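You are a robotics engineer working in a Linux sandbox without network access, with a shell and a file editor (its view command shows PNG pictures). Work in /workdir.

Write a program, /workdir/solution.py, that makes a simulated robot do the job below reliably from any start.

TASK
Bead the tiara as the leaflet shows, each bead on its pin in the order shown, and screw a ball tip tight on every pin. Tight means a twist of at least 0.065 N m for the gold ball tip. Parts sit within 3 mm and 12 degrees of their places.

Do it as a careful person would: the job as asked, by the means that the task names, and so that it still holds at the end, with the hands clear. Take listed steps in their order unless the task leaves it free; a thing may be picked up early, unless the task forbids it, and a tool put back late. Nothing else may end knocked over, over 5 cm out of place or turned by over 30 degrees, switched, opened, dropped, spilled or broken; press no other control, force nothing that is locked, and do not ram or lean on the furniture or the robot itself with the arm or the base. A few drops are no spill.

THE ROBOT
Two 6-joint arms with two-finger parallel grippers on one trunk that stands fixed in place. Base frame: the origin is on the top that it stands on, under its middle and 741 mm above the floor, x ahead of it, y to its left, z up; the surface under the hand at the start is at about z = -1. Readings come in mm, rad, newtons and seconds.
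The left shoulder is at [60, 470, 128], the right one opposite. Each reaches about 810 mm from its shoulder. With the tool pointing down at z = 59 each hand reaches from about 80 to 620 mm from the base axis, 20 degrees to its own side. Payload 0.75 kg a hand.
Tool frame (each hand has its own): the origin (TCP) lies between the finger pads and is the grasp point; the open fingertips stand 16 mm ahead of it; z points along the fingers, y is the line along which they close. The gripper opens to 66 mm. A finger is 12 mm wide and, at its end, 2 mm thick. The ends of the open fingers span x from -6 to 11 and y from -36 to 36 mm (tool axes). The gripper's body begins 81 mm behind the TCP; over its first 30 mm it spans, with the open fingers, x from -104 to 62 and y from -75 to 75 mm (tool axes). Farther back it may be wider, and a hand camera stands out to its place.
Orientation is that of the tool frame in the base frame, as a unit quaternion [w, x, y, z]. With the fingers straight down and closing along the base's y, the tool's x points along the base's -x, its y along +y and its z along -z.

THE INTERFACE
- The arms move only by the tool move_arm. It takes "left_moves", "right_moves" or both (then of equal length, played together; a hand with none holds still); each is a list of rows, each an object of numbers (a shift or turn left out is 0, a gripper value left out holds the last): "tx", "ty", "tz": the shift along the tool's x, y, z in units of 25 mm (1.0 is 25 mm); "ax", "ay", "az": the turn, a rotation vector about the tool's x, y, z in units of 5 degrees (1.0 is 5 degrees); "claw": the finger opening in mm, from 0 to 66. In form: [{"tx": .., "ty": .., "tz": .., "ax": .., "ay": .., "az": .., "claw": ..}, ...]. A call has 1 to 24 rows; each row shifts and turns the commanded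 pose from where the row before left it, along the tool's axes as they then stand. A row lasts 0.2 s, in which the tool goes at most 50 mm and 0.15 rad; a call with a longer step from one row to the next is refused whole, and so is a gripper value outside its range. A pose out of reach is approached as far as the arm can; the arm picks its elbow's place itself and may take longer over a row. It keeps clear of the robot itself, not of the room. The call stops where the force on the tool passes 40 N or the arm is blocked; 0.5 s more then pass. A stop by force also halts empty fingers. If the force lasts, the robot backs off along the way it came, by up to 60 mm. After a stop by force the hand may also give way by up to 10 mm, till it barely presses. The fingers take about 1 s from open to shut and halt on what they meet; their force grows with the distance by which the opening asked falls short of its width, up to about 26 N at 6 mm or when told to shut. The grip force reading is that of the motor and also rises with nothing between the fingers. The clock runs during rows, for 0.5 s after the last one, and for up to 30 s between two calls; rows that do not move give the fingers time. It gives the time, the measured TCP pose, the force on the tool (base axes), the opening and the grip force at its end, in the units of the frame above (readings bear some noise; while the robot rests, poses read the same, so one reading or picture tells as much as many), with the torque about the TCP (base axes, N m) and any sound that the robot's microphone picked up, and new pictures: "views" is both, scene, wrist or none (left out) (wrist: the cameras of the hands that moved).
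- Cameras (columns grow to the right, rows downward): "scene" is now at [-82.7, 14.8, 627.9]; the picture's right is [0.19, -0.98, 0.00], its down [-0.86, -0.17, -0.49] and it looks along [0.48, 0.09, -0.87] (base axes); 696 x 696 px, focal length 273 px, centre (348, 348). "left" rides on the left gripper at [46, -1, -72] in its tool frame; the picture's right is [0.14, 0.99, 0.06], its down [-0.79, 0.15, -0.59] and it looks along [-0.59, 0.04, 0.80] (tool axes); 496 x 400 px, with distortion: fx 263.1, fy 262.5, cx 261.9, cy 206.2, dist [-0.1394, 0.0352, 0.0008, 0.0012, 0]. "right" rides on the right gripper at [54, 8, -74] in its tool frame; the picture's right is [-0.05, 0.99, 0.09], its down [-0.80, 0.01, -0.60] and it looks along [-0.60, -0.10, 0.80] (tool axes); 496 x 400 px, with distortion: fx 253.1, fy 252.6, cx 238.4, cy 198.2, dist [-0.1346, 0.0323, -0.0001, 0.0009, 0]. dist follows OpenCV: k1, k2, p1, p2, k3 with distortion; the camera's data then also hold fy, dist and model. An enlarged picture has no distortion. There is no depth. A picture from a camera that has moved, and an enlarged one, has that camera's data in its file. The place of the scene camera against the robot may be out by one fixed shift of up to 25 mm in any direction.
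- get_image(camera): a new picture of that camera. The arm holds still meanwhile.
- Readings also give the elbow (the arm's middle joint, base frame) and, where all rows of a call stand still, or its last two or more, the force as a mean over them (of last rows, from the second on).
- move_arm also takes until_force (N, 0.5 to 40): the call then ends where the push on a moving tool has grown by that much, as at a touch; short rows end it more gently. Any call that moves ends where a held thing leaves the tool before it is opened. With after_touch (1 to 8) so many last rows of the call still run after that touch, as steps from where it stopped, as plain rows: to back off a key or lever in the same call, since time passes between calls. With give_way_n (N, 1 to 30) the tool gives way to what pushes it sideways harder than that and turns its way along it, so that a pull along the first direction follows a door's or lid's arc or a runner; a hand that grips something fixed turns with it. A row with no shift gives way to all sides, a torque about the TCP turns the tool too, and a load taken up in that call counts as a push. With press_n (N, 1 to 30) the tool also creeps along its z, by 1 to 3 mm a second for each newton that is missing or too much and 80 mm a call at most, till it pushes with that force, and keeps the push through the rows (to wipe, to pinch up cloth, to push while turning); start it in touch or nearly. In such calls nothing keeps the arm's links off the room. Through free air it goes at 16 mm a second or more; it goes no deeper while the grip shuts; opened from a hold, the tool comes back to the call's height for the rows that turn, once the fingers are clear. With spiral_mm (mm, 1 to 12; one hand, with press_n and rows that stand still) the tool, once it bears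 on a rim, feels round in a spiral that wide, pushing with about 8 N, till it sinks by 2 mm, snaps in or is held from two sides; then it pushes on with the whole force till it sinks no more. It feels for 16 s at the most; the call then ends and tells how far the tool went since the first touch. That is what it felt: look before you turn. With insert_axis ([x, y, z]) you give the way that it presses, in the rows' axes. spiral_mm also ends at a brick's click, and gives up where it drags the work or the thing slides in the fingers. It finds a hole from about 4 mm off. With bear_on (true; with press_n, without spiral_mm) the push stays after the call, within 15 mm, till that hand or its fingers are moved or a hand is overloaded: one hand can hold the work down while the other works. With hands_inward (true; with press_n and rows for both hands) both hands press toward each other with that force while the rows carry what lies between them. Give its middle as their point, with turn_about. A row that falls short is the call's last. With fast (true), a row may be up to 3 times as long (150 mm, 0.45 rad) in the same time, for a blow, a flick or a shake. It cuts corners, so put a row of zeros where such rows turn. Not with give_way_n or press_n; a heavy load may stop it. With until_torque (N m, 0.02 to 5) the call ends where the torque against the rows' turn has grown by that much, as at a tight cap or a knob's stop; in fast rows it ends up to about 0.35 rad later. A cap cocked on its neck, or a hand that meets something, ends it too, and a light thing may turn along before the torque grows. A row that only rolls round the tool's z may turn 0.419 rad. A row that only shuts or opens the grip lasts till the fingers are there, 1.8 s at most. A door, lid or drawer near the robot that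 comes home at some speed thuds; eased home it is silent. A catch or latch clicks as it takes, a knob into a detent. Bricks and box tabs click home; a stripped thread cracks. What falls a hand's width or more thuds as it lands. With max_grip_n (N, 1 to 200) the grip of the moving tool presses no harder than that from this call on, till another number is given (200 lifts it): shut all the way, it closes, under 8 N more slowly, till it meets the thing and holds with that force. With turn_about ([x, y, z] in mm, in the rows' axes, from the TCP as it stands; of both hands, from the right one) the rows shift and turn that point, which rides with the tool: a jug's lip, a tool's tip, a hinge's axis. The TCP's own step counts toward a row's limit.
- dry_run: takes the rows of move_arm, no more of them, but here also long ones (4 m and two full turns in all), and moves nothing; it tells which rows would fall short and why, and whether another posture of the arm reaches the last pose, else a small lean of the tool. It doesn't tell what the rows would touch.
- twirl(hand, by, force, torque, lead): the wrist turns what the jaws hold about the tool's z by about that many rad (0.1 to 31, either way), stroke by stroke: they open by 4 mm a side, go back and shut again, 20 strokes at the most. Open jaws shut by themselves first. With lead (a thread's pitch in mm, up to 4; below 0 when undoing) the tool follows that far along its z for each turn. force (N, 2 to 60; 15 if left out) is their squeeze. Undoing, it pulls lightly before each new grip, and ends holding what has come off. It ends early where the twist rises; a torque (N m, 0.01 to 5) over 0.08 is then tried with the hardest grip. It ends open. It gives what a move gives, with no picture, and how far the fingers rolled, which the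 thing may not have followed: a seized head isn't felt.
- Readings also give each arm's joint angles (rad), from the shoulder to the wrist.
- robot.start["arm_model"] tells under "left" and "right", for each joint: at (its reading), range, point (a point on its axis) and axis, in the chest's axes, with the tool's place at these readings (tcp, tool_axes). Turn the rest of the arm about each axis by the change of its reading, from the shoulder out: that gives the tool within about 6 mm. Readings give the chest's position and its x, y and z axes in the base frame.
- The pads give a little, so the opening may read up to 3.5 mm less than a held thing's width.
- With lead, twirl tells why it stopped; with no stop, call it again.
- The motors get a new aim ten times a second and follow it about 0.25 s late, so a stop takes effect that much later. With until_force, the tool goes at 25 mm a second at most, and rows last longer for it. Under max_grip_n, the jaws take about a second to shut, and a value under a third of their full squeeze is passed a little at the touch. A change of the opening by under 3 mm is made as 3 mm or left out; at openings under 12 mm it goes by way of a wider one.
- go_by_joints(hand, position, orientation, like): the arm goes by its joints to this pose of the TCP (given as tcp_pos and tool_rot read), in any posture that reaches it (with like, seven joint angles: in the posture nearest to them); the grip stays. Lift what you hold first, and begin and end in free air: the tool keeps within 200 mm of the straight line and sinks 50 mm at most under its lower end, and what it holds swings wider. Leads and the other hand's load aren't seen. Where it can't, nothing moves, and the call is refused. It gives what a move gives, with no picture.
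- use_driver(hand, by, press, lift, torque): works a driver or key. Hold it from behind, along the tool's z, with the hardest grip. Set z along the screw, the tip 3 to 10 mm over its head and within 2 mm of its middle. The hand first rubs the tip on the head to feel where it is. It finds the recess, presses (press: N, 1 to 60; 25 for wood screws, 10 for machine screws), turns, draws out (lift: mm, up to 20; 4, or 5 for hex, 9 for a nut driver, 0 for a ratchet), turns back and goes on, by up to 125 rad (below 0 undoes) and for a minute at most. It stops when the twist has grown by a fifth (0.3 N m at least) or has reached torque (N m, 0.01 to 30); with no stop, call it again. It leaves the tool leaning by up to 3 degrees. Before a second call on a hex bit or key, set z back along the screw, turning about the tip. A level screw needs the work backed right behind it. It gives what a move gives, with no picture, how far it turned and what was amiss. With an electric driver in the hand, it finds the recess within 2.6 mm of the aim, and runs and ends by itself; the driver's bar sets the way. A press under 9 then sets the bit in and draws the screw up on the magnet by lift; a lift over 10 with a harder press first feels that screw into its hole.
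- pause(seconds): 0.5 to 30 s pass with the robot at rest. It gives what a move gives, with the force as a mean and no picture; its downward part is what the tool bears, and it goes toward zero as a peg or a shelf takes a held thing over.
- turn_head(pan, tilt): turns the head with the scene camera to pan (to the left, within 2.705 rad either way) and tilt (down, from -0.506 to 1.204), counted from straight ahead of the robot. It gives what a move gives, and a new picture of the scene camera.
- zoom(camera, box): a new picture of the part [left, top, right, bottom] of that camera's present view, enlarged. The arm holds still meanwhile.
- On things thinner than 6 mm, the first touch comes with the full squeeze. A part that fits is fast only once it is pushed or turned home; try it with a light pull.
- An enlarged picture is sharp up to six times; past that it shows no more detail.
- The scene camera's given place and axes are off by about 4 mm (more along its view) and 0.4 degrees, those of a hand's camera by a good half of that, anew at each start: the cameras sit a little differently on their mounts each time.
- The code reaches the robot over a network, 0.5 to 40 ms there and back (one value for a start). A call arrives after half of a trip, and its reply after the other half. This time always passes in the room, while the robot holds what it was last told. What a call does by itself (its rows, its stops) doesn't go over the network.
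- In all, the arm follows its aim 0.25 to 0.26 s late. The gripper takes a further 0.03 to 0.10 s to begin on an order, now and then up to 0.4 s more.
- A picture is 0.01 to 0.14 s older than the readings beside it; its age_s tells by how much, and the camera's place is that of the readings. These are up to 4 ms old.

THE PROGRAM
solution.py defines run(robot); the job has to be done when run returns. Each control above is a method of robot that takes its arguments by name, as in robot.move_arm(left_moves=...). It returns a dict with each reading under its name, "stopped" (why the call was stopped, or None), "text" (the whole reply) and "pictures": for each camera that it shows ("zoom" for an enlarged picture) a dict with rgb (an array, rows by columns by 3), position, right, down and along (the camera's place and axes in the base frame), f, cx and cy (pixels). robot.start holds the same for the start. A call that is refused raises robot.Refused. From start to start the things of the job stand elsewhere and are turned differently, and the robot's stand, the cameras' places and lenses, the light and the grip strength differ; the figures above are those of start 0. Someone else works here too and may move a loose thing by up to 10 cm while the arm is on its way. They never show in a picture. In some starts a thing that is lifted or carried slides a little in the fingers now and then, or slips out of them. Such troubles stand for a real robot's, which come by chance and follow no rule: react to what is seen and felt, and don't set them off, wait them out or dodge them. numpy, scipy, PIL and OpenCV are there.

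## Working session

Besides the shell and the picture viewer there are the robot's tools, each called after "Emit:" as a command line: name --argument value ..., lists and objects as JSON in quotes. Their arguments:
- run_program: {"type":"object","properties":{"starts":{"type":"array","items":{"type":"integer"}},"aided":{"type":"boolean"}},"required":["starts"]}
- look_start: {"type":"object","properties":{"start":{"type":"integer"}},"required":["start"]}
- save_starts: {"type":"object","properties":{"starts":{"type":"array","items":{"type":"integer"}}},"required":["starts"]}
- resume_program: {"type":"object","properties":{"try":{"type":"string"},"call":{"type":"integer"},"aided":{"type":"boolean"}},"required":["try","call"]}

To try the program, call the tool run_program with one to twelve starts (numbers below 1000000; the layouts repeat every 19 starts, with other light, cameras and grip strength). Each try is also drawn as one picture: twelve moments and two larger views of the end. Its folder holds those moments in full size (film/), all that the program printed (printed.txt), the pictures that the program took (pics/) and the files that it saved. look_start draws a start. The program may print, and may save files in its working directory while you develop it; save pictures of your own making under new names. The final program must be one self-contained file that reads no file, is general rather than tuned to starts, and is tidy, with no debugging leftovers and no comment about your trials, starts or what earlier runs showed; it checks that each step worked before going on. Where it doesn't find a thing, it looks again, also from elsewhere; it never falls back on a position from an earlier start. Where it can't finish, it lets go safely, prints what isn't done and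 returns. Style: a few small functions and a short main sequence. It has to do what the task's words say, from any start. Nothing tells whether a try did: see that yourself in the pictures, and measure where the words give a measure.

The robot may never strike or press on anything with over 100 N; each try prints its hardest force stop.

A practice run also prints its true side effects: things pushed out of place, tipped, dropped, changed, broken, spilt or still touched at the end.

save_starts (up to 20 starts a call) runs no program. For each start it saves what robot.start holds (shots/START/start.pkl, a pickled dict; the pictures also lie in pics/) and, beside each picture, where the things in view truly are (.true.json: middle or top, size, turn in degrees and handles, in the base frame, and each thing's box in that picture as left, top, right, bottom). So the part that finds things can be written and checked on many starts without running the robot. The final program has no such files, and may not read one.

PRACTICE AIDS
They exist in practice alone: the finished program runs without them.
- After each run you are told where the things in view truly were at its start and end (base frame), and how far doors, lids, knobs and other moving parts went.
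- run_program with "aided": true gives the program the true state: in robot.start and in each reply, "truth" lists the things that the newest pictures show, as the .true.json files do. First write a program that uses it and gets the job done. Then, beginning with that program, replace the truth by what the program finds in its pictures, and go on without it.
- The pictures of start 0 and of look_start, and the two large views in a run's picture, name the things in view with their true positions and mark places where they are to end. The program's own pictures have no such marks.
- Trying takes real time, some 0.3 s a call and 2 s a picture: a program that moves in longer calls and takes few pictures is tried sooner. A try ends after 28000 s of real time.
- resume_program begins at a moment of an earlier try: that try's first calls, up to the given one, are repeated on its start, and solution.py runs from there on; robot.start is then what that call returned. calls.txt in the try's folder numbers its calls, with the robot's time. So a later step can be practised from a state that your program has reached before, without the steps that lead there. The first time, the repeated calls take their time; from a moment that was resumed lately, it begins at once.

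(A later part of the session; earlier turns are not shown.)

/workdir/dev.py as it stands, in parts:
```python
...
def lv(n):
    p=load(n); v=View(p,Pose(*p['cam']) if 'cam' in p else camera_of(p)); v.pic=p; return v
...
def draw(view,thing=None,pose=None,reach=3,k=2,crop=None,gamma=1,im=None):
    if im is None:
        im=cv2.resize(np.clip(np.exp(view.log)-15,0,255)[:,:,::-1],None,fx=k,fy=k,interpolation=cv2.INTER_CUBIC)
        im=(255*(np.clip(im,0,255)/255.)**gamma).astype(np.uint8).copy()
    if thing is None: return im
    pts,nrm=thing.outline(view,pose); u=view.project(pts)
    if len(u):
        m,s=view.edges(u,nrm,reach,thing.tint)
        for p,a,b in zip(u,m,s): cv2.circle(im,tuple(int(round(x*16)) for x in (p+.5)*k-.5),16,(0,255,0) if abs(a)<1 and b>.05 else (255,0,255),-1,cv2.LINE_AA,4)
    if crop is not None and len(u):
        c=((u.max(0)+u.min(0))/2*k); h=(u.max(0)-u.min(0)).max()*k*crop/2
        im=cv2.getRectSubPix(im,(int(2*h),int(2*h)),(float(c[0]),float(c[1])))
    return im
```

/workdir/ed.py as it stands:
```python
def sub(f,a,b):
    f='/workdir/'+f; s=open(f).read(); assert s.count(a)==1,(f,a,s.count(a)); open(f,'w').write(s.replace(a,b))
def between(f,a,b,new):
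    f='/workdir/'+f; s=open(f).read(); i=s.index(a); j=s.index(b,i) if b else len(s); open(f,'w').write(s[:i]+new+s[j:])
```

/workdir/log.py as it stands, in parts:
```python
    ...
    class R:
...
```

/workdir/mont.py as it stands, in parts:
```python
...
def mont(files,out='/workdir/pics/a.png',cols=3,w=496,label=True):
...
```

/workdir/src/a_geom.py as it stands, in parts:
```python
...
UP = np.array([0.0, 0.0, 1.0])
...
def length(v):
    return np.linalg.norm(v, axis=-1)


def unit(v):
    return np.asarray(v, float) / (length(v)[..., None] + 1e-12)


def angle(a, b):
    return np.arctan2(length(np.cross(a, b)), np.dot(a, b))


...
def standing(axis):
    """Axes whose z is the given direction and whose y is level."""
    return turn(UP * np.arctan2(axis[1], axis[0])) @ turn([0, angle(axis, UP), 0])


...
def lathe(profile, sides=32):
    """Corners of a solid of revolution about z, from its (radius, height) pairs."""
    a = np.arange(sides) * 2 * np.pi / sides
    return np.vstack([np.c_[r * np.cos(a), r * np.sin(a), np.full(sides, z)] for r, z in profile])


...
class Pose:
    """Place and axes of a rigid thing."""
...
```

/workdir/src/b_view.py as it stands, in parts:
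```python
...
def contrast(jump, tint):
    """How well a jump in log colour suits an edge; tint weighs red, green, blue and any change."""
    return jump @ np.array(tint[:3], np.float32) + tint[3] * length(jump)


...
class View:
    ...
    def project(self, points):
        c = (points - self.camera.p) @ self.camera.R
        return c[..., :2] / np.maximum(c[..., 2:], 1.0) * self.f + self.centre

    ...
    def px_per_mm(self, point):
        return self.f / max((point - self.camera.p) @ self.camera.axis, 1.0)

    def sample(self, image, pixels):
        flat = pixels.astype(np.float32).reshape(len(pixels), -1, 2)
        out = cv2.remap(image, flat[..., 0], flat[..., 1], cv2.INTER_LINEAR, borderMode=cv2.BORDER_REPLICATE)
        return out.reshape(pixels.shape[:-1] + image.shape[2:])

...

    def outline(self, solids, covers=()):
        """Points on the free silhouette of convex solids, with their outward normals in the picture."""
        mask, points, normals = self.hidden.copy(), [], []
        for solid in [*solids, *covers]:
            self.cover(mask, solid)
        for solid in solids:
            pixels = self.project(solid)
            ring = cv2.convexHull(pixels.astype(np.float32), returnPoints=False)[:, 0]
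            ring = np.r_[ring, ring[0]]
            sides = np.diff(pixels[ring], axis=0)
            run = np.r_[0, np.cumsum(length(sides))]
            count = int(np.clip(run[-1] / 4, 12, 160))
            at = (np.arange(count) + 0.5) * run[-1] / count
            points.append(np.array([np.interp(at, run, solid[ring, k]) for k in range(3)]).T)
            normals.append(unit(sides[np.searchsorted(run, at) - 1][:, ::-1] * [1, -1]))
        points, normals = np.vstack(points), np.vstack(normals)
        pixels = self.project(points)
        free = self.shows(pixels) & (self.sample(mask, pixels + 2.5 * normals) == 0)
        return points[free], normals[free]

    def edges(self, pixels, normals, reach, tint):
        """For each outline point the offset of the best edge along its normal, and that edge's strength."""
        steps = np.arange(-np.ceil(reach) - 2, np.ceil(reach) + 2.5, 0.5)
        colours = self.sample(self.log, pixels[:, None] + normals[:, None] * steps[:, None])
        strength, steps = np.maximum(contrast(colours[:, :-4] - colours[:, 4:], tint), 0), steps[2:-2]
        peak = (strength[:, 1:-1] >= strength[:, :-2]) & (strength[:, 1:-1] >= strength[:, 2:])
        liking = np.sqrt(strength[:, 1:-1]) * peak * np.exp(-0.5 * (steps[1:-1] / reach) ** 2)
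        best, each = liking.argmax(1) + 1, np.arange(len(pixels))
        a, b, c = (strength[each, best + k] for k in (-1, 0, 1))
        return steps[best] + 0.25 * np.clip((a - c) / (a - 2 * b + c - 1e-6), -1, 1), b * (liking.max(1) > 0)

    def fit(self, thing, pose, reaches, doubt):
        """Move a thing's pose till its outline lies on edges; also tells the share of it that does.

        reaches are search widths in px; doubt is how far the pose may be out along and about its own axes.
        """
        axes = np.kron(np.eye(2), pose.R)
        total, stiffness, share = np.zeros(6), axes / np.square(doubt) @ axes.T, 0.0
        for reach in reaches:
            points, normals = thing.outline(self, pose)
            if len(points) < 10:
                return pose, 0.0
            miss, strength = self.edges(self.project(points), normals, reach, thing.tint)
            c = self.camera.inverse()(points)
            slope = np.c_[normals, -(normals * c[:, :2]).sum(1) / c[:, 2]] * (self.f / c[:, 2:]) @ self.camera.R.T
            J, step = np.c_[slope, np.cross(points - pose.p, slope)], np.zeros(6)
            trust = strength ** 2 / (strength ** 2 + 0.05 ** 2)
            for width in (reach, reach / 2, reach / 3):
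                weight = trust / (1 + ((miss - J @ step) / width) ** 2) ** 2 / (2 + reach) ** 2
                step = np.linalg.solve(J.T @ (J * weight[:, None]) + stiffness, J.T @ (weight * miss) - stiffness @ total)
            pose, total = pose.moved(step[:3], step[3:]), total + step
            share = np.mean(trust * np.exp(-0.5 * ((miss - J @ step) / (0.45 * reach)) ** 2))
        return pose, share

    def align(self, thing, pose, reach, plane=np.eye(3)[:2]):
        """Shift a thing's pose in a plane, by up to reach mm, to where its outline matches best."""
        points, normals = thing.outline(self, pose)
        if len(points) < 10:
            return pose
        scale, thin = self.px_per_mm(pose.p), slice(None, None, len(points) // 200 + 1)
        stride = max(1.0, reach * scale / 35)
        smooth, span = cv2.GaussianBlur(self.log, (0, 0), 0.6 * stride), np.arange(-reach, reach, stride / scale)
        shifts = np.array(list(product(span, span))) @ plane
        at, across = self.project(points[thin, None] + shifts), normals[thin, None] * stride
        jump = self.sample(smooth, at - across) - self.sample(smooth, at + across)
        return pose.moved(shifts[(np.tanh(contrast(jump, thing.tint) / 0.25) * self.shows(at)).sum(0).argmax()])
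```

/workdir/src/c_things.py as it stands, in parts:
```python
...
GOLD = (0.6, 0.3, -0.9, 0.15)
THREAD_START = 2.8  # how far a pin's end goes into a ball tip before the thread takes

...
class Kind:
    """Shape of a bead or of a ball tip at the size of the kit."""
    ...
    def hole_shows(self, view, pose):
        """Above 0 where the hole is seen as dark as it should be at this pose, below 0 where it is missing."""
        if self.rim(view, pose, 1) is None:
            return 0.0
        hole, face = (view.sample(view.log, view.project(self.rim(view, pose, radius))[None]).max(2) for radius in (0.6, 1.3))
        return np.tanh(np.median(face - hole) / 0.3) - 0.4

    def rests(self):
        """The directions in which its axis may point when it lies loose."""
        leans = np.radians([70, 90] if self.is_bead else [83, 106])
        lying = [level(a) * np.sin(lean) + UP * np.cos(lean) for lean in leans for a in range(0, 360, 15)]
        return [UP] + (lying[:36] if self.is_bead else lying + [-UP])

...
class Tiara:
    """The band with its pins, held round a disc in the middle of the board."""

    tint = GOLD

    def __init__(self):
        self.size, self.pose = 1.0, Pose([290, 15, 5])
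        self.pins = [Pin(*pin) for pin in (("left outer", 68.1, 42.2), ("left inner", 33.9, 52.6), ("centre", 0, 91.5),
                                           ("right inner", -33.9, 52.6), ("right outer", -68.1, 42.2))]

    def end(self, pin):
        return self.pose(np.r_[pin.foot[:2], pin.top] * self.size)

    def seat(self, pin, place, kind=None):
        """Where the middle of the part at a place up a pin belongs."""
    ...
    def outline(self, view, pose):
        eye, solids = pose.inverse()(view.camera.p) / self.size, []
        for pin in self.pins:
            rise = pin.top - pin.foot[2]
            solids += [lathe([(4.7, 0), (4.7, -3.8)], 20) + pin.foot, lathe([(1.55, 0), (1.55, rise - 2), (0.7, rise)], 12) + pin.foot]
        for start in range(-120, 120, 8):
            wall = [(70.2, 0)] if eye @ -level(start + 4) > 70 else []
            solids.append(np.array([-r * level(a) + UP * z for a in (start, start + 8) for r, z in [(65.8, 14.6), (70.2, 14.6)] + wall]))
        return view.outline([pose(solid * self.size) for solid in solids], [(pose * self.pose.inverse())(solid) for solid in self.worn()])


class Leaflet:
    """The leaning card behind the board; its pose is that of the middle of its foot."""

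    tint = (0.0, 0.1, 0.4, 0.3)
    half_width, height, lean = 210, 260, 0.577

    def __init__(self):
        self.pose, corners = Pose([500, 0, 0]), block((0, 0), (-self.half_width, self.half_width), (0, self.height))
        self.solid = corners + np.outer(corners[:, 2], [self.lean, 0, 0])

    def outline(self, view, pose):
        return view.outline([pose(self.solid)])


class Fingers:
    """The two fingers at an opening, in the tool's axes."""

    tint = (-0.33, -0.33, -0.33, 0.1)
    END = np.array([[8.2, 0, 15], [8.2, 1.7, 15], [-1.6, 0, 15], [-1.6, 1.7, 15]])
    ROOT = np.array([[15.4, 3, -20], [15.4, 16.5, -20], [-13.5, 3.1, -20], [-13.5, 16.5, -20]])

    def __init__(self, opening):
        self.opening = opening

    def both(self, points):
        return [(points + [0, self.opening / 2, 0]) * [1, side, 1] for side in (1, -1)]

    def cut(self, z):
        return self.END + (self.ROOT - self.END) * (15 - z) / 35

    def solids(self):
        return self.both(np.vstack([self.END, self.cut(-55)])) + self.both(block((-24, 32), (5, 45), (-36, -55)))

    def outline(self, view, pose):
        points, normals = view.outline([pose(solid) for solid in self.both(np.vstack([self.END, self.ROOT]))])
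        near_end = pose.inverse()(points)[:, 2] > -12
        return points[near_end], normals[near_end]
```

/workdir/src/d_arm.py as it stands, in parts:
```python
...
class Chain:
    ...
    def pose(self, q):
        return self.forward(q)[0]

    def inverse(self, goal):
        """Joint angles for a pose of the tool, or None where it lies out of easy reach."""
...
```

View /workdir/pics/a.png

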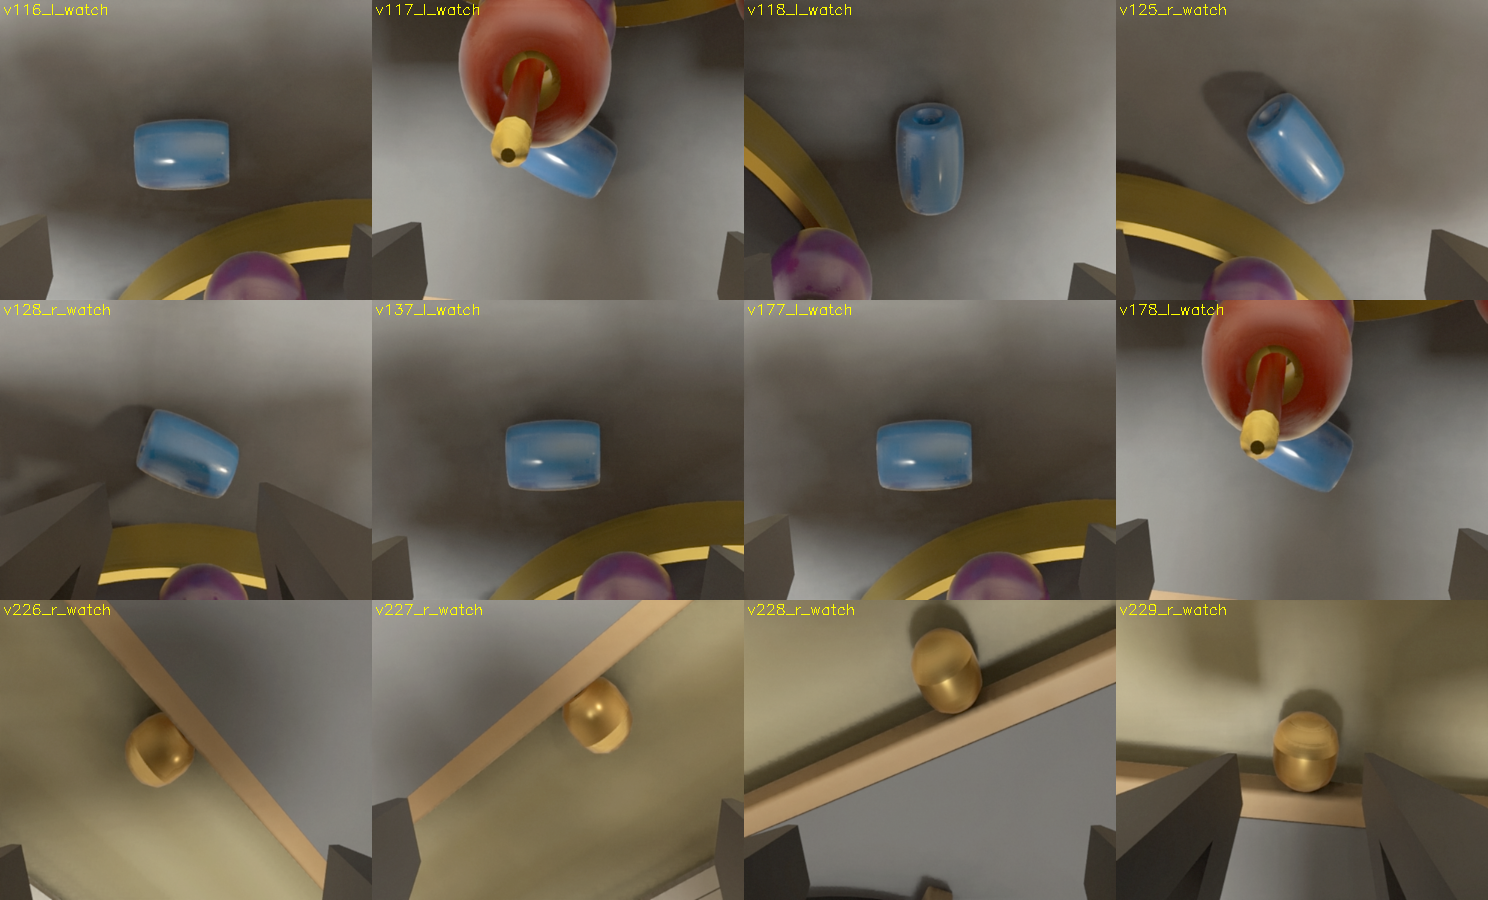

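```bash
cd /workdir && cat > pz.py <<'EOF'
# crops round the looked-at point
from col import *
run=int(sys.argv[1]); ims=[]; R=float(os.environ.get('R',13))
for n in sys.argv[2:]:
    f=glob.glob(f'/workdir/runs/{run:03d}_*/v{int(n):03d}_*.pkl')[0]; v=lv(f[:-4]); p=v.pic
    pt=p['point']
    if p['held'] and not os.environ.get('PT'): pt=Pose(*p['tool'])(p['held'][1])
    c=v.project(np.array(pt)); s=v.px_per_mm(pt)*R/150
    M=np.array([[s,0,c[0]-150*s],[0,s,c[1]-150*s]]); im=cv2.warpAffine(p['rgb'][:,:,::-1],M,(300,300),flags=cv2.INTER_CUBIC|cv2.WARP_INVERSE_MAP)
    im=(255*(im/255.)**0.7).astype(np.uint8); cv2.putText(im,f.split('/')[-1][:-4]+f" {np.degrees(angle(unit(v.camera.p-pt),UP)):.0f}",(3,14),0,0.5,(0,255,255),1); ims.append(im)
while len(ims)%5: ims.append(ims[0]*0)
cv2.imwrite('/workdir/pics/a.png',np.vstack([np.hstack(ims[i:i+5]) for i in range(0,len(ims),5)]))
EOF
python3 pz.py 23 190 191 192 193 194 208 209 210 211 212 228 229 230 231 240
```

```text
(no output)
```

View /workdir/pics/a.png

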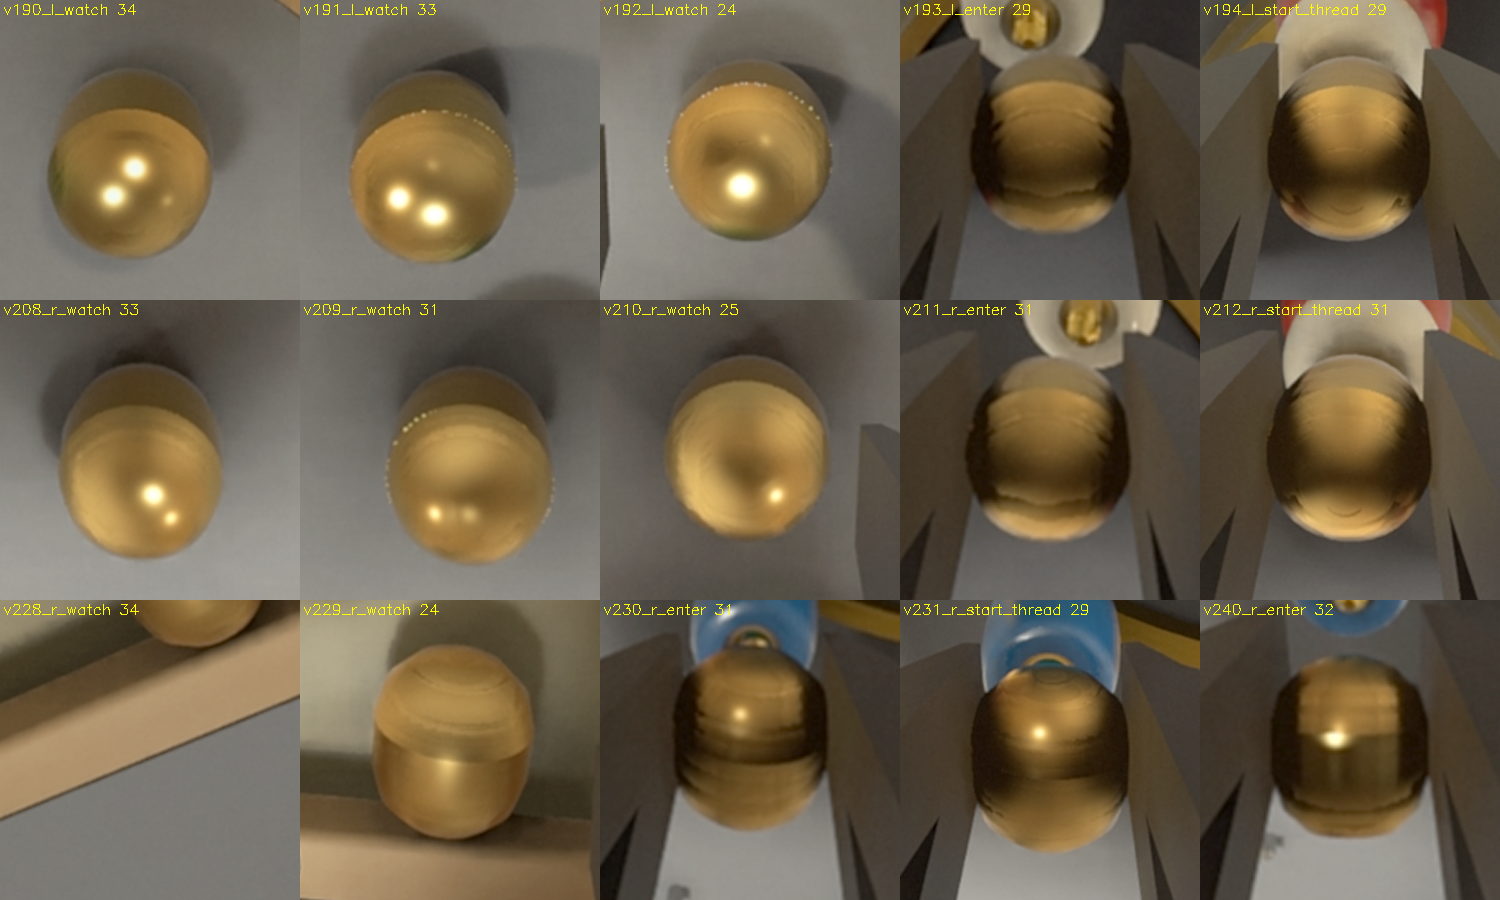

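```bash
cd /workdir && grep -c -i "crack" runs/023_start2/printed.txt; grep "stopped in" runs/023_start2/printed.txt | head -2 | cut -c100-400; cp -r src old/src4 && cat > e1.py <<'EOF'
from ed import *
f='src/c_things.py'
between(f,"    def outline(self, view, pose):\n        points, normals = view.outline([pose(self.solid)])","    def hole_shows",'''    def crease(self, view, pose):
        """Points and normals on the line in sight where a ball tip's dome meets its body."""
        outward = lathe([(1, 0)], 48) @ pose.R.T
        points = pose.p + self.radius * (outward + 0.1 * pose.axis)
        along, down = (view.project(points + step) - view.project(points) for step in (np.cross(outward, pose.axis), -pose.axis))
        normals = unit(along[:, ::-1] * [1, -1])
        seen = ((unit(view.camera.p - points) * outward).sum(1) > 0.25) & (view.sample(view.hidden, view.project(points)) == 0)
        return points[seen], (normals * np.sign((normals * down).sum(1, keepdims=True)))[seen]

    def outline(self, view, pose):
        lines, rim = [view.outline([pose(self.solid)])], self.rim(view, pose, 1)
        if rim is not None:
            rim, outward = view.outline([rim])
            lines.append((rim, -outward))
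        if not self.is_bead:
            lines.append(self.crease(view, pose))
        return tuple(np.vstack(part) for part in zip(*lines))

''')
EOF
python3 e1.py && cat > t1.py <<'EOF'
from col import *
def crease_score(k,view,pose):
    pts,n=k.crease(view,pose)
    if len(pts)<5: return 0
    s=view.px_per_mm(pose.p); m,st=view.edges(view.project(pts),n,0.8*s,(0,0,0,1))
    return np.mean(np.tanh(st/0.15)*np.exp(-0.5*(m/s/0.3)**2))
ims=[]
for n,fix in [(190,None),(191,None),(192,None),(208,None),(209,None),(210,None),(226,1),(227,1),(228,1),(229,1)]:
    v=lv(glob.glob(f'runs/023*/v{n}_*.pkl')[0][:-4]); p=v.pic; k=Kind('ball tip',p['tiara'][2])
    pt=np.array([341,-103,6.5]) if fix else p['point']
    start=v.align(k,Pose(pt),8,v.camera.R.T[:2]).p; reaches=v.px_per_mm(start)*np.array([2,1.5,1,.7,.5,.4]); rests=k.rests(); t=time.time()
    fits=[v.fit(k,Pose(start,standing(a)),reaches,[6,6,6,.02,.02,.02]) for a in rests]
    sh=np.array([s for _,s in fits]); cr=np.array([crease_score(k,v,q) for q,_ in fits]); ho=np.array([k.hole_shows(v,q) for q,_ in fits]); tot=sh+.3*ho+.4*cr
    az=lambda a:f"{np.degrees(angle(a,UP)):.0f}/{np.degrees(np.arctan2(a[1],a[0])):.0f}"
    print(n,f"{time.time()-t:.1f}s up {sh[0]:.2f} {cr[0]:.2f}",*[f"| {az(rests[i])} {sh[i]:.2f} {cr[i]:.2f} {ho[i]:.1f}" for i in np.argsort(-tot)[:4]])
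    ims.append(draw(v,k,fits[tot.argmax()][0],k=3,crop=1.4,gamma=.7))
mont(ims,cols=5,w=300)
EOF
python3 t1.py
```

```text
0
d in row 3 (left hand): the torque grew by the amount asked; the commanded pose is now the measured one
d in row 3 (left hand): the torque grew by the amount asked; the commanded pose is now the measured one
190 0.3s up 0.78 0.45 | 0/0 0.78 0.45 0.0 | 83/120 0.49 0.27 0.0 | 180/-180 0.56 0.11 -0.1 | 106/120 0.39 0.38 0.0
191 0.3s up 0.79 0.57 | 0/0 0.79 0.57 0.0 | 83/15 0.52 0.28 0.0 | 83/45 0.44 0.35 0.0 | 83/30 0.46 0.28 0.0
192 0.3s up 0.73 0.73 | 0/0 0.73 0.73 0.0 | 83/165 0.43 0.45 0.0 | 83/-165 0.43 0.31 0.0 | 83/90 0.40 0.39 0.0
208 0.3s up 0.78 0.39 | 0/0 0.78 0.39 0.0 | 180/-180 0.56 0.18 0.0 | 83/-120 0.45 0.28 0.0 | 83/-150 0.40 0.33 0.0
209 0.3s up 0.76 0.57 | 0/0 0.76 0.57 0.0 | 83/-15 0.45 0.32 0.0 | 83/-45 0.37 0.49 0.0 | 83/0 0.41 0.28 0.0
210 0.3s up 0.81 0.57 | 0/0 0.81 0.57 0.0 | 180/-180 0.57 0.15 0.3 | 83/30 0.42 0.33 0.0 | 83/75 0.41 0.34 0.0
226 0.3s up 0.38 0.37 | 83/180 0.30 0.62 0.0 | 0/0 0.38 0.37 0.0 | 83/-90 0.36 0.39 0.0 | 83/165 0.29 0.50 0.0
227 0.3s up 0.36 0.41 | 106/180 0.45 0.21 0.0 | 0/0 0.36 0.41 0.0 | 83/165 0.28 0.58 0.0 | 180/-180 0.29 0.53 0.0
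228 0.3s up 0.36 0.18 | 106/0 0.59 0.31 0.0 | 83/-15 0.57 0.19 0.0 | 83/180 0.53 0.27 0.0 | 83/0 0.55 0.19 0.0
229 0.3s up 0.48 0.40 | 106/0 0.58 0.26 0.0 | 83/0 0.57 0.22 0.0 | 0/0 0.48 0.40 0.0 | 83/-15 0.54 0.23 0.0
```

View /workdir/pics/a.png

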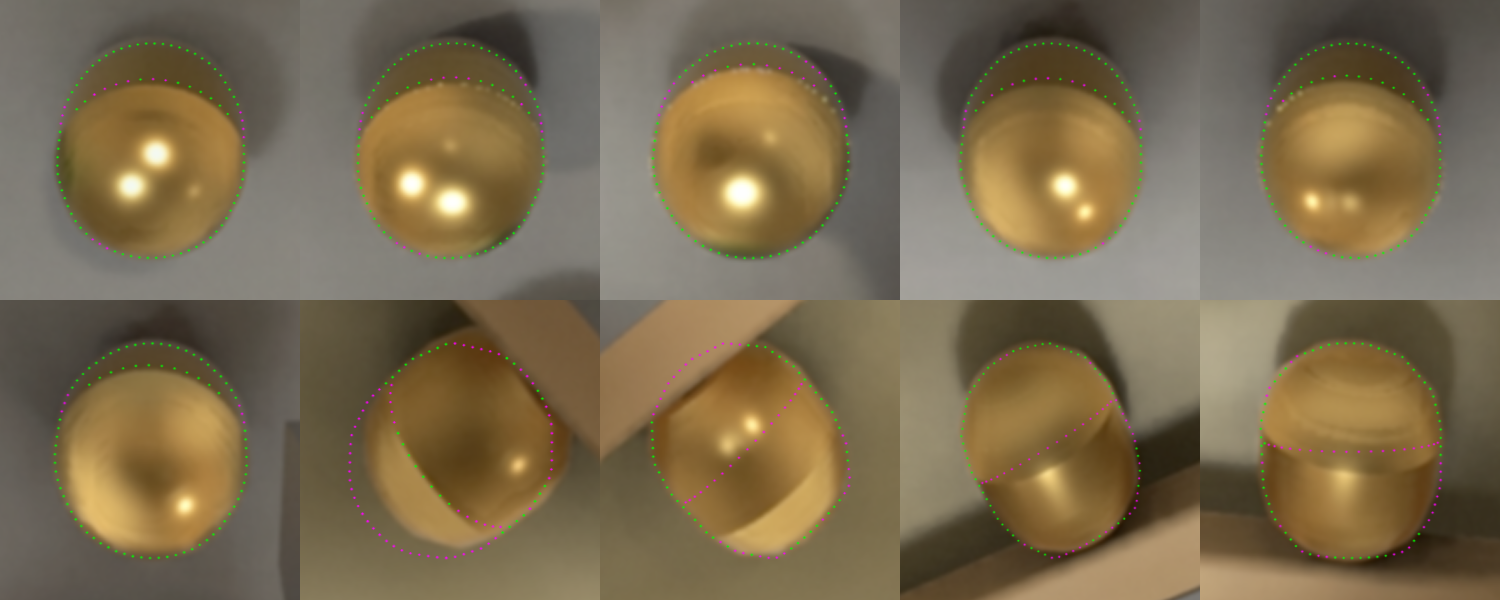

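```bash
cd /workdir && sed -i 's/(outward + 0.1 \* pose.axis)/(outward + 0.25 * pose.axis)/' src/c_things.py && python3 t1.py
```

```text
190 0.4s up 0.72 0.91 | 0/0 0.72 0.91 0.0 | 83/120 0.49 0.51 0.0 | 180/-180 0.56 0.28 -0.1 | 106/135 0.43 0.35 0.0
191 0.4s up 0.76 0.80 | 0/0 0.76 0.80 0.0 | 83/15 0.53 0.30 0.0 | 83/30 0.40 0.58 0.0 | 83/0 0.40 0.45 0.0
192 0.4s up 0.79 0.90 | 0/0 0.79 0.90 0.0 | 83/-120 0.46 0.35 0.0 | 83/-150 0.45 0.35 0.0 | 83/-105 0.42 0.39 0.0
208 0.4s up 0.71 0.97 | 0/0 0.71 0.97 0.0 | 180/-180 0.55 0.35 0.0 | 83/-120 0.45 0.32 0.0 | 83/-135 0.39 0.37 0.0
209 0.4s up 0.71 0.79 | 0/0 0.71 0.79 0.0 | 83/15 0.39 0.47 0.0 | 83/-15 0.43 0.34 0.0 | 83/-30 0.39 0.39 0.0
210 0.4s up 0.72 0.99 | 0/0 0.72 0.99 0.0 | 180/-180 0.56 0.42 0.3 | 83/30 0.41 0.49 0.0 | 83/90 0.41 0.43 0.0
226 0.4s up 0.37 0.18 | 83/-15 0.42 0.43 0.0 | 83/180 0.46 0.24 0.0 | 83/0 0.42 0.54 -0.4 | 106/165 0.38 0.33 0.0
227 0.4s up 0.34 0.20 | 83/0 0.48 0.47 0.0 | 106/180 0.46 0.24 0.0 | 83/165 0.44 0.13 0.0 | 106/90 0.29 0.48 0.0
228 0.4s up 0.34 0.25 | 106/0 0.58 0.32 0.0 | 83/0 0.54 0.34 0.0 | 83/-15 0.56 0.23 0.0 | 83/180 0.51 0.26 0.0
229 0.4s up 0.47 0.48 | 83/0 0.57 0.45 0.0 | 106/0 0.58 0.32 0.0 | 106/-15 0.53 0.34 0.0 | 0/0 0.47 0.48 0.0
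```

View /workdir/pics/a.png

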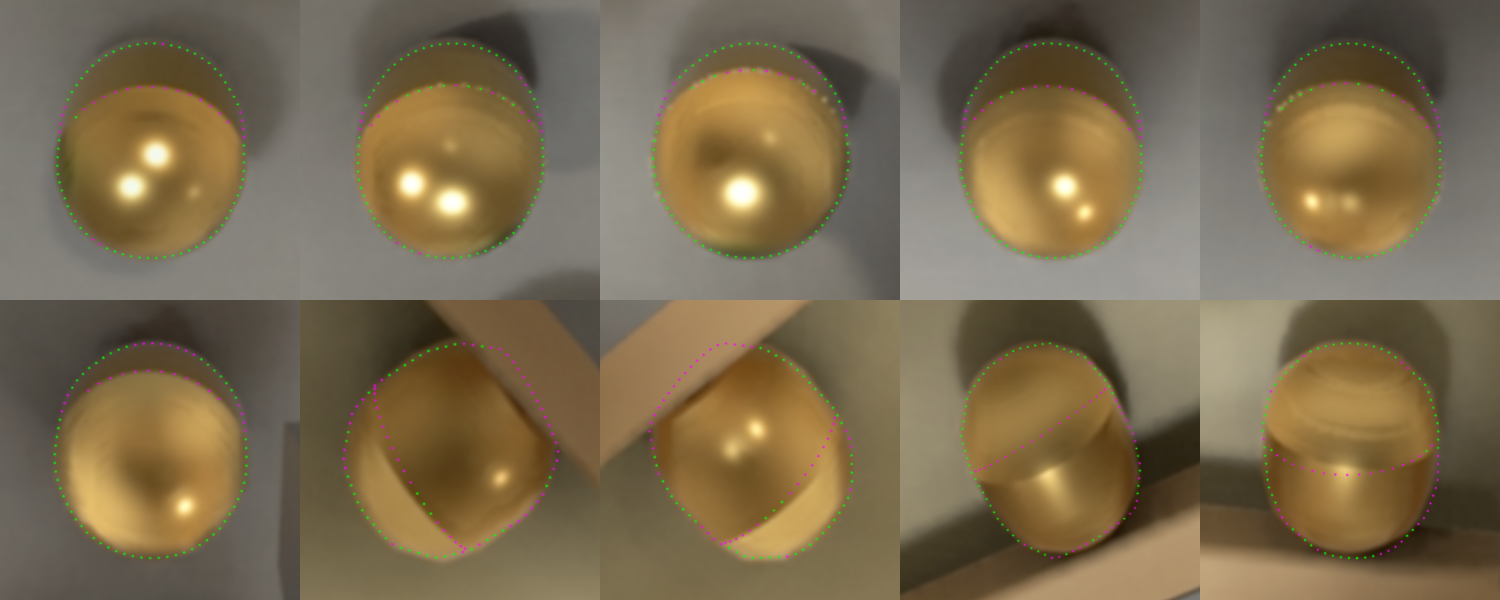

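```bash
cd /workdir && cat > e2.py <<'EOF'
from ed import *
f='src/b_view.py'
sub(f,'''    return jump @ np.array(tint[:3], np.float32) + tint[3] * length(jump)''','''    tint = np.asarray(tint, np.float32)
    return (jump * tint[..., :3]).sum(-1) + tint[..., 3] * length(jump)''')
sub(f,'''    def outline(self, solids, covers=()):
        """Points on the free silhouette of convex solids, with their outward normals in the picture."""''','''    def outline(self, solids, tint, covers=()):
        """Points on the free silhouette of convex solids, each with its outward normal in the picture and its tint."""''')
sub(f,"        return points[free], normals[free]\n","        return points[free], normals[free], np.tile(tint, (free.sum(), 1))\n")
sub(f,"def edges(self, pixels, normals, reach, tint):","def edges(self, pixels, normals, tints, reach):")
sub(f,"colours[:, 4:], tint), 0)","colours[:, 4:], tints[:, None]), 0)")
sub(f,'''            points, normals = thing.outline(self, pose)
            if len(points) < 10:
                return pose, 0.0
            miss, strength = self.edges(self.project(points), normals, reach, thing.tint)''','''            points, normals, tints = thing.outline(self, pose)
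            if len(points) < 10:
                return pose, 0.0
            miss, strength = self.edges(self.project(points), normals, tints, reach)''')
sub(f,'''        points, normals = thing.outline(self, pose)
        if len(points) < 10:
            return pose
''','''        points, normals, tints = thing.outline(self, pose)
        if len(points) < 10:
            return pose
''')
sub(f,"contrast(jump, thing.tint)","contrast(jump, tints[thin, None])")
f='src/c_things.py'
between(f,"    def crease(self","    def rests(self)",'''    def crease(self, view, pose):
        """The stretch in sight of the line where a ball tip's dome meets its body."""
        outward = lathe([(1, 0)], 64) @ pose.R.T
        points = pose.p + self.radius * (outward + 0.25 * pose.axis)
        pixels = view.project(points)
        normals = unit((view.project(points + np.cross(outward, pose.axis)) - pixels)[:, ::-1] * [1, -1])
        seen = ((unit(view.camera.p - points) * outward).sum(1) > 0.2) & (view.sample(view.hidden, pixels) == 0)
        return points[seen], normals[seen], np.tile([0, 0, 0, 0.4], (seen.sum(), 1))

    def outline(self, view, pose):
        lines, rim = [view.outline([pose(self.solid)], self.tint)], self.rim(view, pose, 1)
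        if rim is not None:
            rim, outward, tints = view.outline([rim], self.tint)
            lines.append((rim, -outward, tints))
        if not self.is_bead:
            lines.append(self.crease(view, pose))
        return [np.vstack(column) for column in zip(*lines)]

    def marks_show(self, view, pose):
        """Above 0 where hole and crease are seen as they should be at this pose, below 0 where they are missing."""
        score, scale = 0.0, view.px_per_mm(pose.p)
        if self.rim(view, pose, 1) is not None:
            hole, face = (view.sample(view.log, view.project(self.rim(view, pose, radius))[None]).max(2) for radius in (0.6, 1.3))
            score += np.tanh(np.median(face - hole) / 0.3) - 0.4
        points, normals, tints = self.crease(view, pose)
        if not self.is_bead and len(points) > 5:
            miss, strength = view.edges(view.project(points), normals, tints, 0.8 * scale)
            score += np.mean(np.tanh(strength / 0.06) * np.exp(-0.5 * (miss / scale / 0.3) ** 2)) - 0.5
        return score

''')
sub(f,'''    tint = GOLD

    def __init__(self):
        self.size''','''    def __init__(self):
        self.size''')
sub(f,"for solid in solids], [(pose * self.pose.inverse())","for solid in solids], GOLD, [(pose * self.pose.inverse())")
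sub(f,"    tint = (0.0, 0.1, 0.4, 0.3)\n","")
sub(f,'''        return view.outline([pose(self.solid)])

''','''        return view.outline([pose(self.solid)], (0.0, 0.1, 0.4, 0.3))

''')
sub(f,"    tint = (-0.33, -0.33, -0.33, 0.1)\n","")
between(f,"        points, normals = view.outline([pose(solid) for solid in self.both(",None,'''        line = view.outline([pose(solid) for solid in self.both(np.vstack([self.END, self.ROOT]))], (-0.33, -0.33, -0.33, 0.1))
        near_end = pose.inverse()(line[0])[:, 2] > -12
        return [column[near_end] for column in line]
''')
sub('dev.py',"pts,nrm=thing.outline(view,pose)","pts,nrm,tn=thing.outline(view,pose)")
sub('dev.py',"view.edges(u,nrm,reach,thing.tint)","view.edges(u,nrm,tn,reach)")
EOF
python3 e2.py && cat > t1.py <<'EOF'
from col import *
ims=[]; SW=float(sys.argv[1])
for n,fix in [(190,None),(191,None),(192,None),(208,None),(209,None),(210,None),(226,1),(227,1),(228,1),(229,1)]:
    v=lv(glob.glob(f'runs/023*/v{n}_*.pkl')[0][:-4]); p=v.pic; k=Kind('ball tip',p['tiara'][2])
    pt=np.array([341,-103,6.5]) if fix else p['point']
    start=v.align(k,Pose(pt),8,v.camera.R.T[:2]).p; reaches=v.px_per_mm(start)*np.array([2,1.5,1,.7,.5,.4]); rests=k.rests(); t=time.time()
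    fits=[v.fit(k,Pose(start,standing(a)),reaches,[6,6,6,SW,SW,SW]) for a in rests]
    sh=np.array([s for _,s in fits]); cr=np.array([k.marks_show(v,q) for q,_ in fits]); tot=sh+.3*cr
    az=lambda a:f"{np.degrees(angle(a,UP)):.0f}/{np.degrees(np.arctan2(a[1],a[0])):.0f}"
    print(n,f"{time.time()-t:.1f}s up {sh[0]:.2f} {cr[0]:.2f}",*[f"| {az(rests[i])}>{az(fits[i][0].axis)} {sh[i]:.2f} {cr[i]:.2f}" for i in np.argsort(-tot)[:4]])
    ims.append(draw(v,k,fits[tot.argmax()][0],k=3,crop=1.4,gamma=.7))
mont(ims,cols=5,w=300)
EOF
python3 t1.py 0.02; python3 t1.py 0.07
```

```text
190 0.4s up 0.79 0.43 | 0/0>0/121 0.79 0.43 | 83/120>83/120 0.51 -0.03 | 180/-180>180/-59 0.55 -0.28 | 83/105>83/105 0.36 -0.05
191 0.4s up 0.80 0.43 | 0/0>0/33 0.80 0.43 | 83/30>83/30 0.46 0.02 | 83/15>83/15 0.49 -0.19 | 83/0>83/0 0.42 -0.01
192 0.3s up 0.80 0.46 | 0/0>0/65 0.80 0.46 | 83/-120>83/-120 0.47 -0.08 | 83/-105>83/-105 0.44 -0.07 | 83/-90>83/-90 0.43 -0.10
208 0.4s up 0.82 0.47 | 0/0>0/-128 0.82 0.47 | 180/-180>180/38 0.52 -0.13 | 83/-120>83/-120 0.47 -0.16 | 83/-150>83/-150 0.40 -0.13
209 0.4s up 0.74 0.40 | 0/0>0/-20 0.74 0.40 | 83/15>83/15 0.42 -0.01 | 180/-180>180/-179 0.51 -0.32 | 83/-15>83/-15 0.42 -0.15
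210 0.4s up 0.82 0.50 | 0/0>0/-91 0.82 0.50 | 180/-180>180/114 0.58 0.34 | 83/30>83/30 0.45 0.01 | 83/90>83/90 0.44 -0.07
226 0.4s up 0.36 -0.30 | 83/-15>83/-15 0.43 -0.05 | 83/180>83/-180 0.45 -0.25 | 83/0>83/-0 0.45 -0.34 | 180/-180>180/32 0.38 -0.11
227 0.4s up 0.34 -0.22 | 83/0>83/-0 0.50 0.03 | 180/-180>180/-62 0.35 0.01 | 106/180>106/180 0.43 -0.30 | 83/165>83/165 0.41 -0.33
228 0.4s up 0.36 -0.22 | 83/-15>83/-15 0.56 -0.17 | 106/0>106/0 0.56 -0.17 | 83/0>83/-0 0.54 -0.18 | 83/180>83/180 0.50 -0.20
229 0.4s up 0.48 -0.04 | 83/0>83/-0 0.60 -0.04 | 83/-15>83/-15 0.54 -0.10 | 106/0>106/0 0.52 -0.12 | 106/-15>106/-15 0.50 -0.07
190 0.4s up 0.81 0.43 | 0/0>1/122 0.81 0.43 | 83/120>83/120 0.53 -0.02 | 180/-180>179/-59 0.57 -0.32 | 83/135>82/135 0.42 -0.17
191 0.4s up 0.82 0.45 | 0/0>1/28 0.82 0.45 | 83/30>82/30 0.47 0.05 | 83/15>83/15 0.49 -0.20 | 83/0>83/0 0.42 -0.01
192 0.4s up 0.81 0.46 | 0/0>1/63 0.81 0.46 | 83/-120>83/-120 0.47 -0.06 | 83/-105>83/-105 0.44 -0.05 | 83/-90>83/-90 0.43 -0.10
208 0.4s up 0.83 0.47 | 0/0>1/-121 0.83 0.47 | 180/-180>179/38 0.55 -0.18 | 83/-120>83/-120 0.48 -0.15 | 83/-150>82/-150 0.43 -0.07
209 0.4s up 0.77 0.40 | 0/0>1/-19 0.77 0.40 | 83/15>83/15 0.42 0.00 | 180/-180>179/163 0.52 -0.35 | 83/-15>83/-15 0.43 -0.15
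210 0.4s up 0.84 0.50 | 0/0>1/-105 0.84 0.50 | 180/-180>179/103 0.58 0.35 | 83/30>83/30 0.45 -0.04 | 83/90>83/90 0.44 -0.06
226 0.4s up 0.37 -0.30 | 83/-15>83/-15 0.43 -0.03 | 83/180>83/180 0.44 -0.25 | 83/0>83/-0 0.46 -0.33 | 180/-180>180/23 0.37 -0.09
227 0.5s up 0.34 -0.23 | 83/0>83/-1 0.53 0.08 | 180/-180>180/-69 0.35 0.01 | 106/180>106/180 0.43 -0.28 | 83/165>83/166 0.42 -0.32
228 0.4s up 0.36 -0.21 | 83/0>83/-1 0.56 -0.11 | 106/0>106/0 0.56 -0.17 | 83/-15>83/-14 0.57 -0.20 | 83/180>83/180 0.50 -0.20
229 0.5s up 0.51 -0.02 | 83/0>83/-1 0.62 -0.06 | 83/-15>83/-14 0.57 -0.12 | 0/0>1/171 0.51 -0.02 | 106/0>105/0 0.52 -0.09
```

View /workdir/pics/a.png

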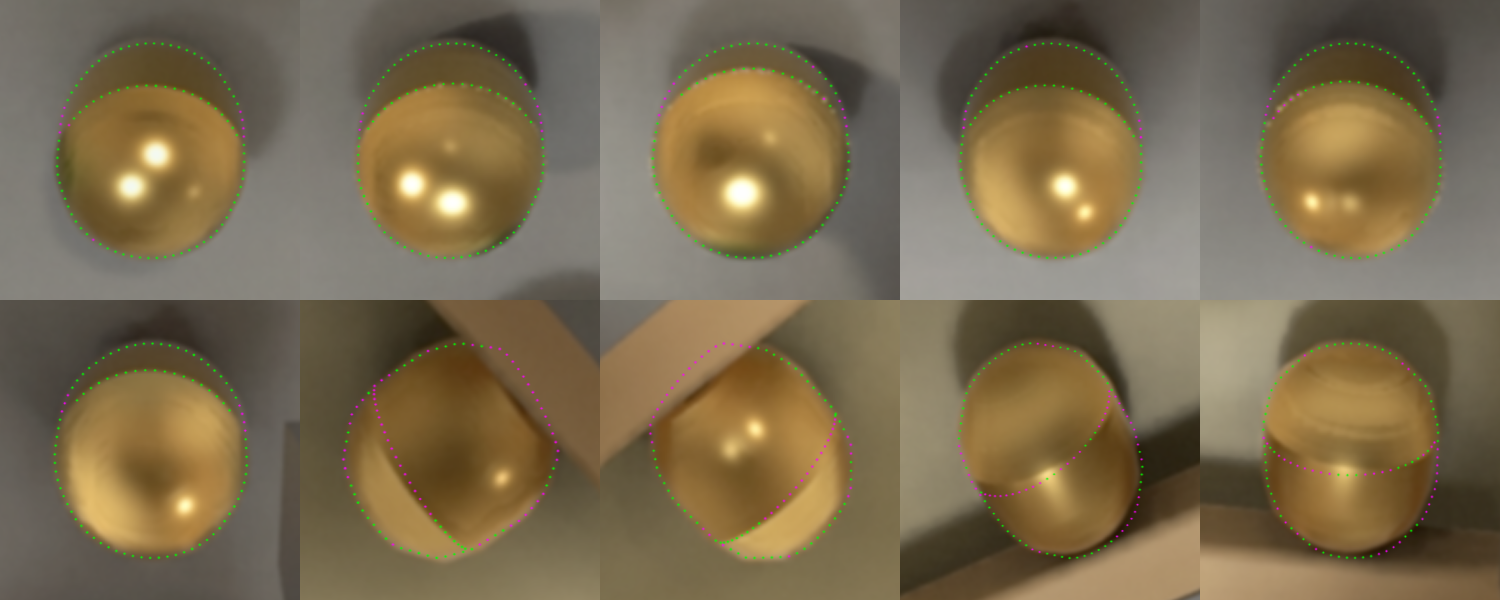

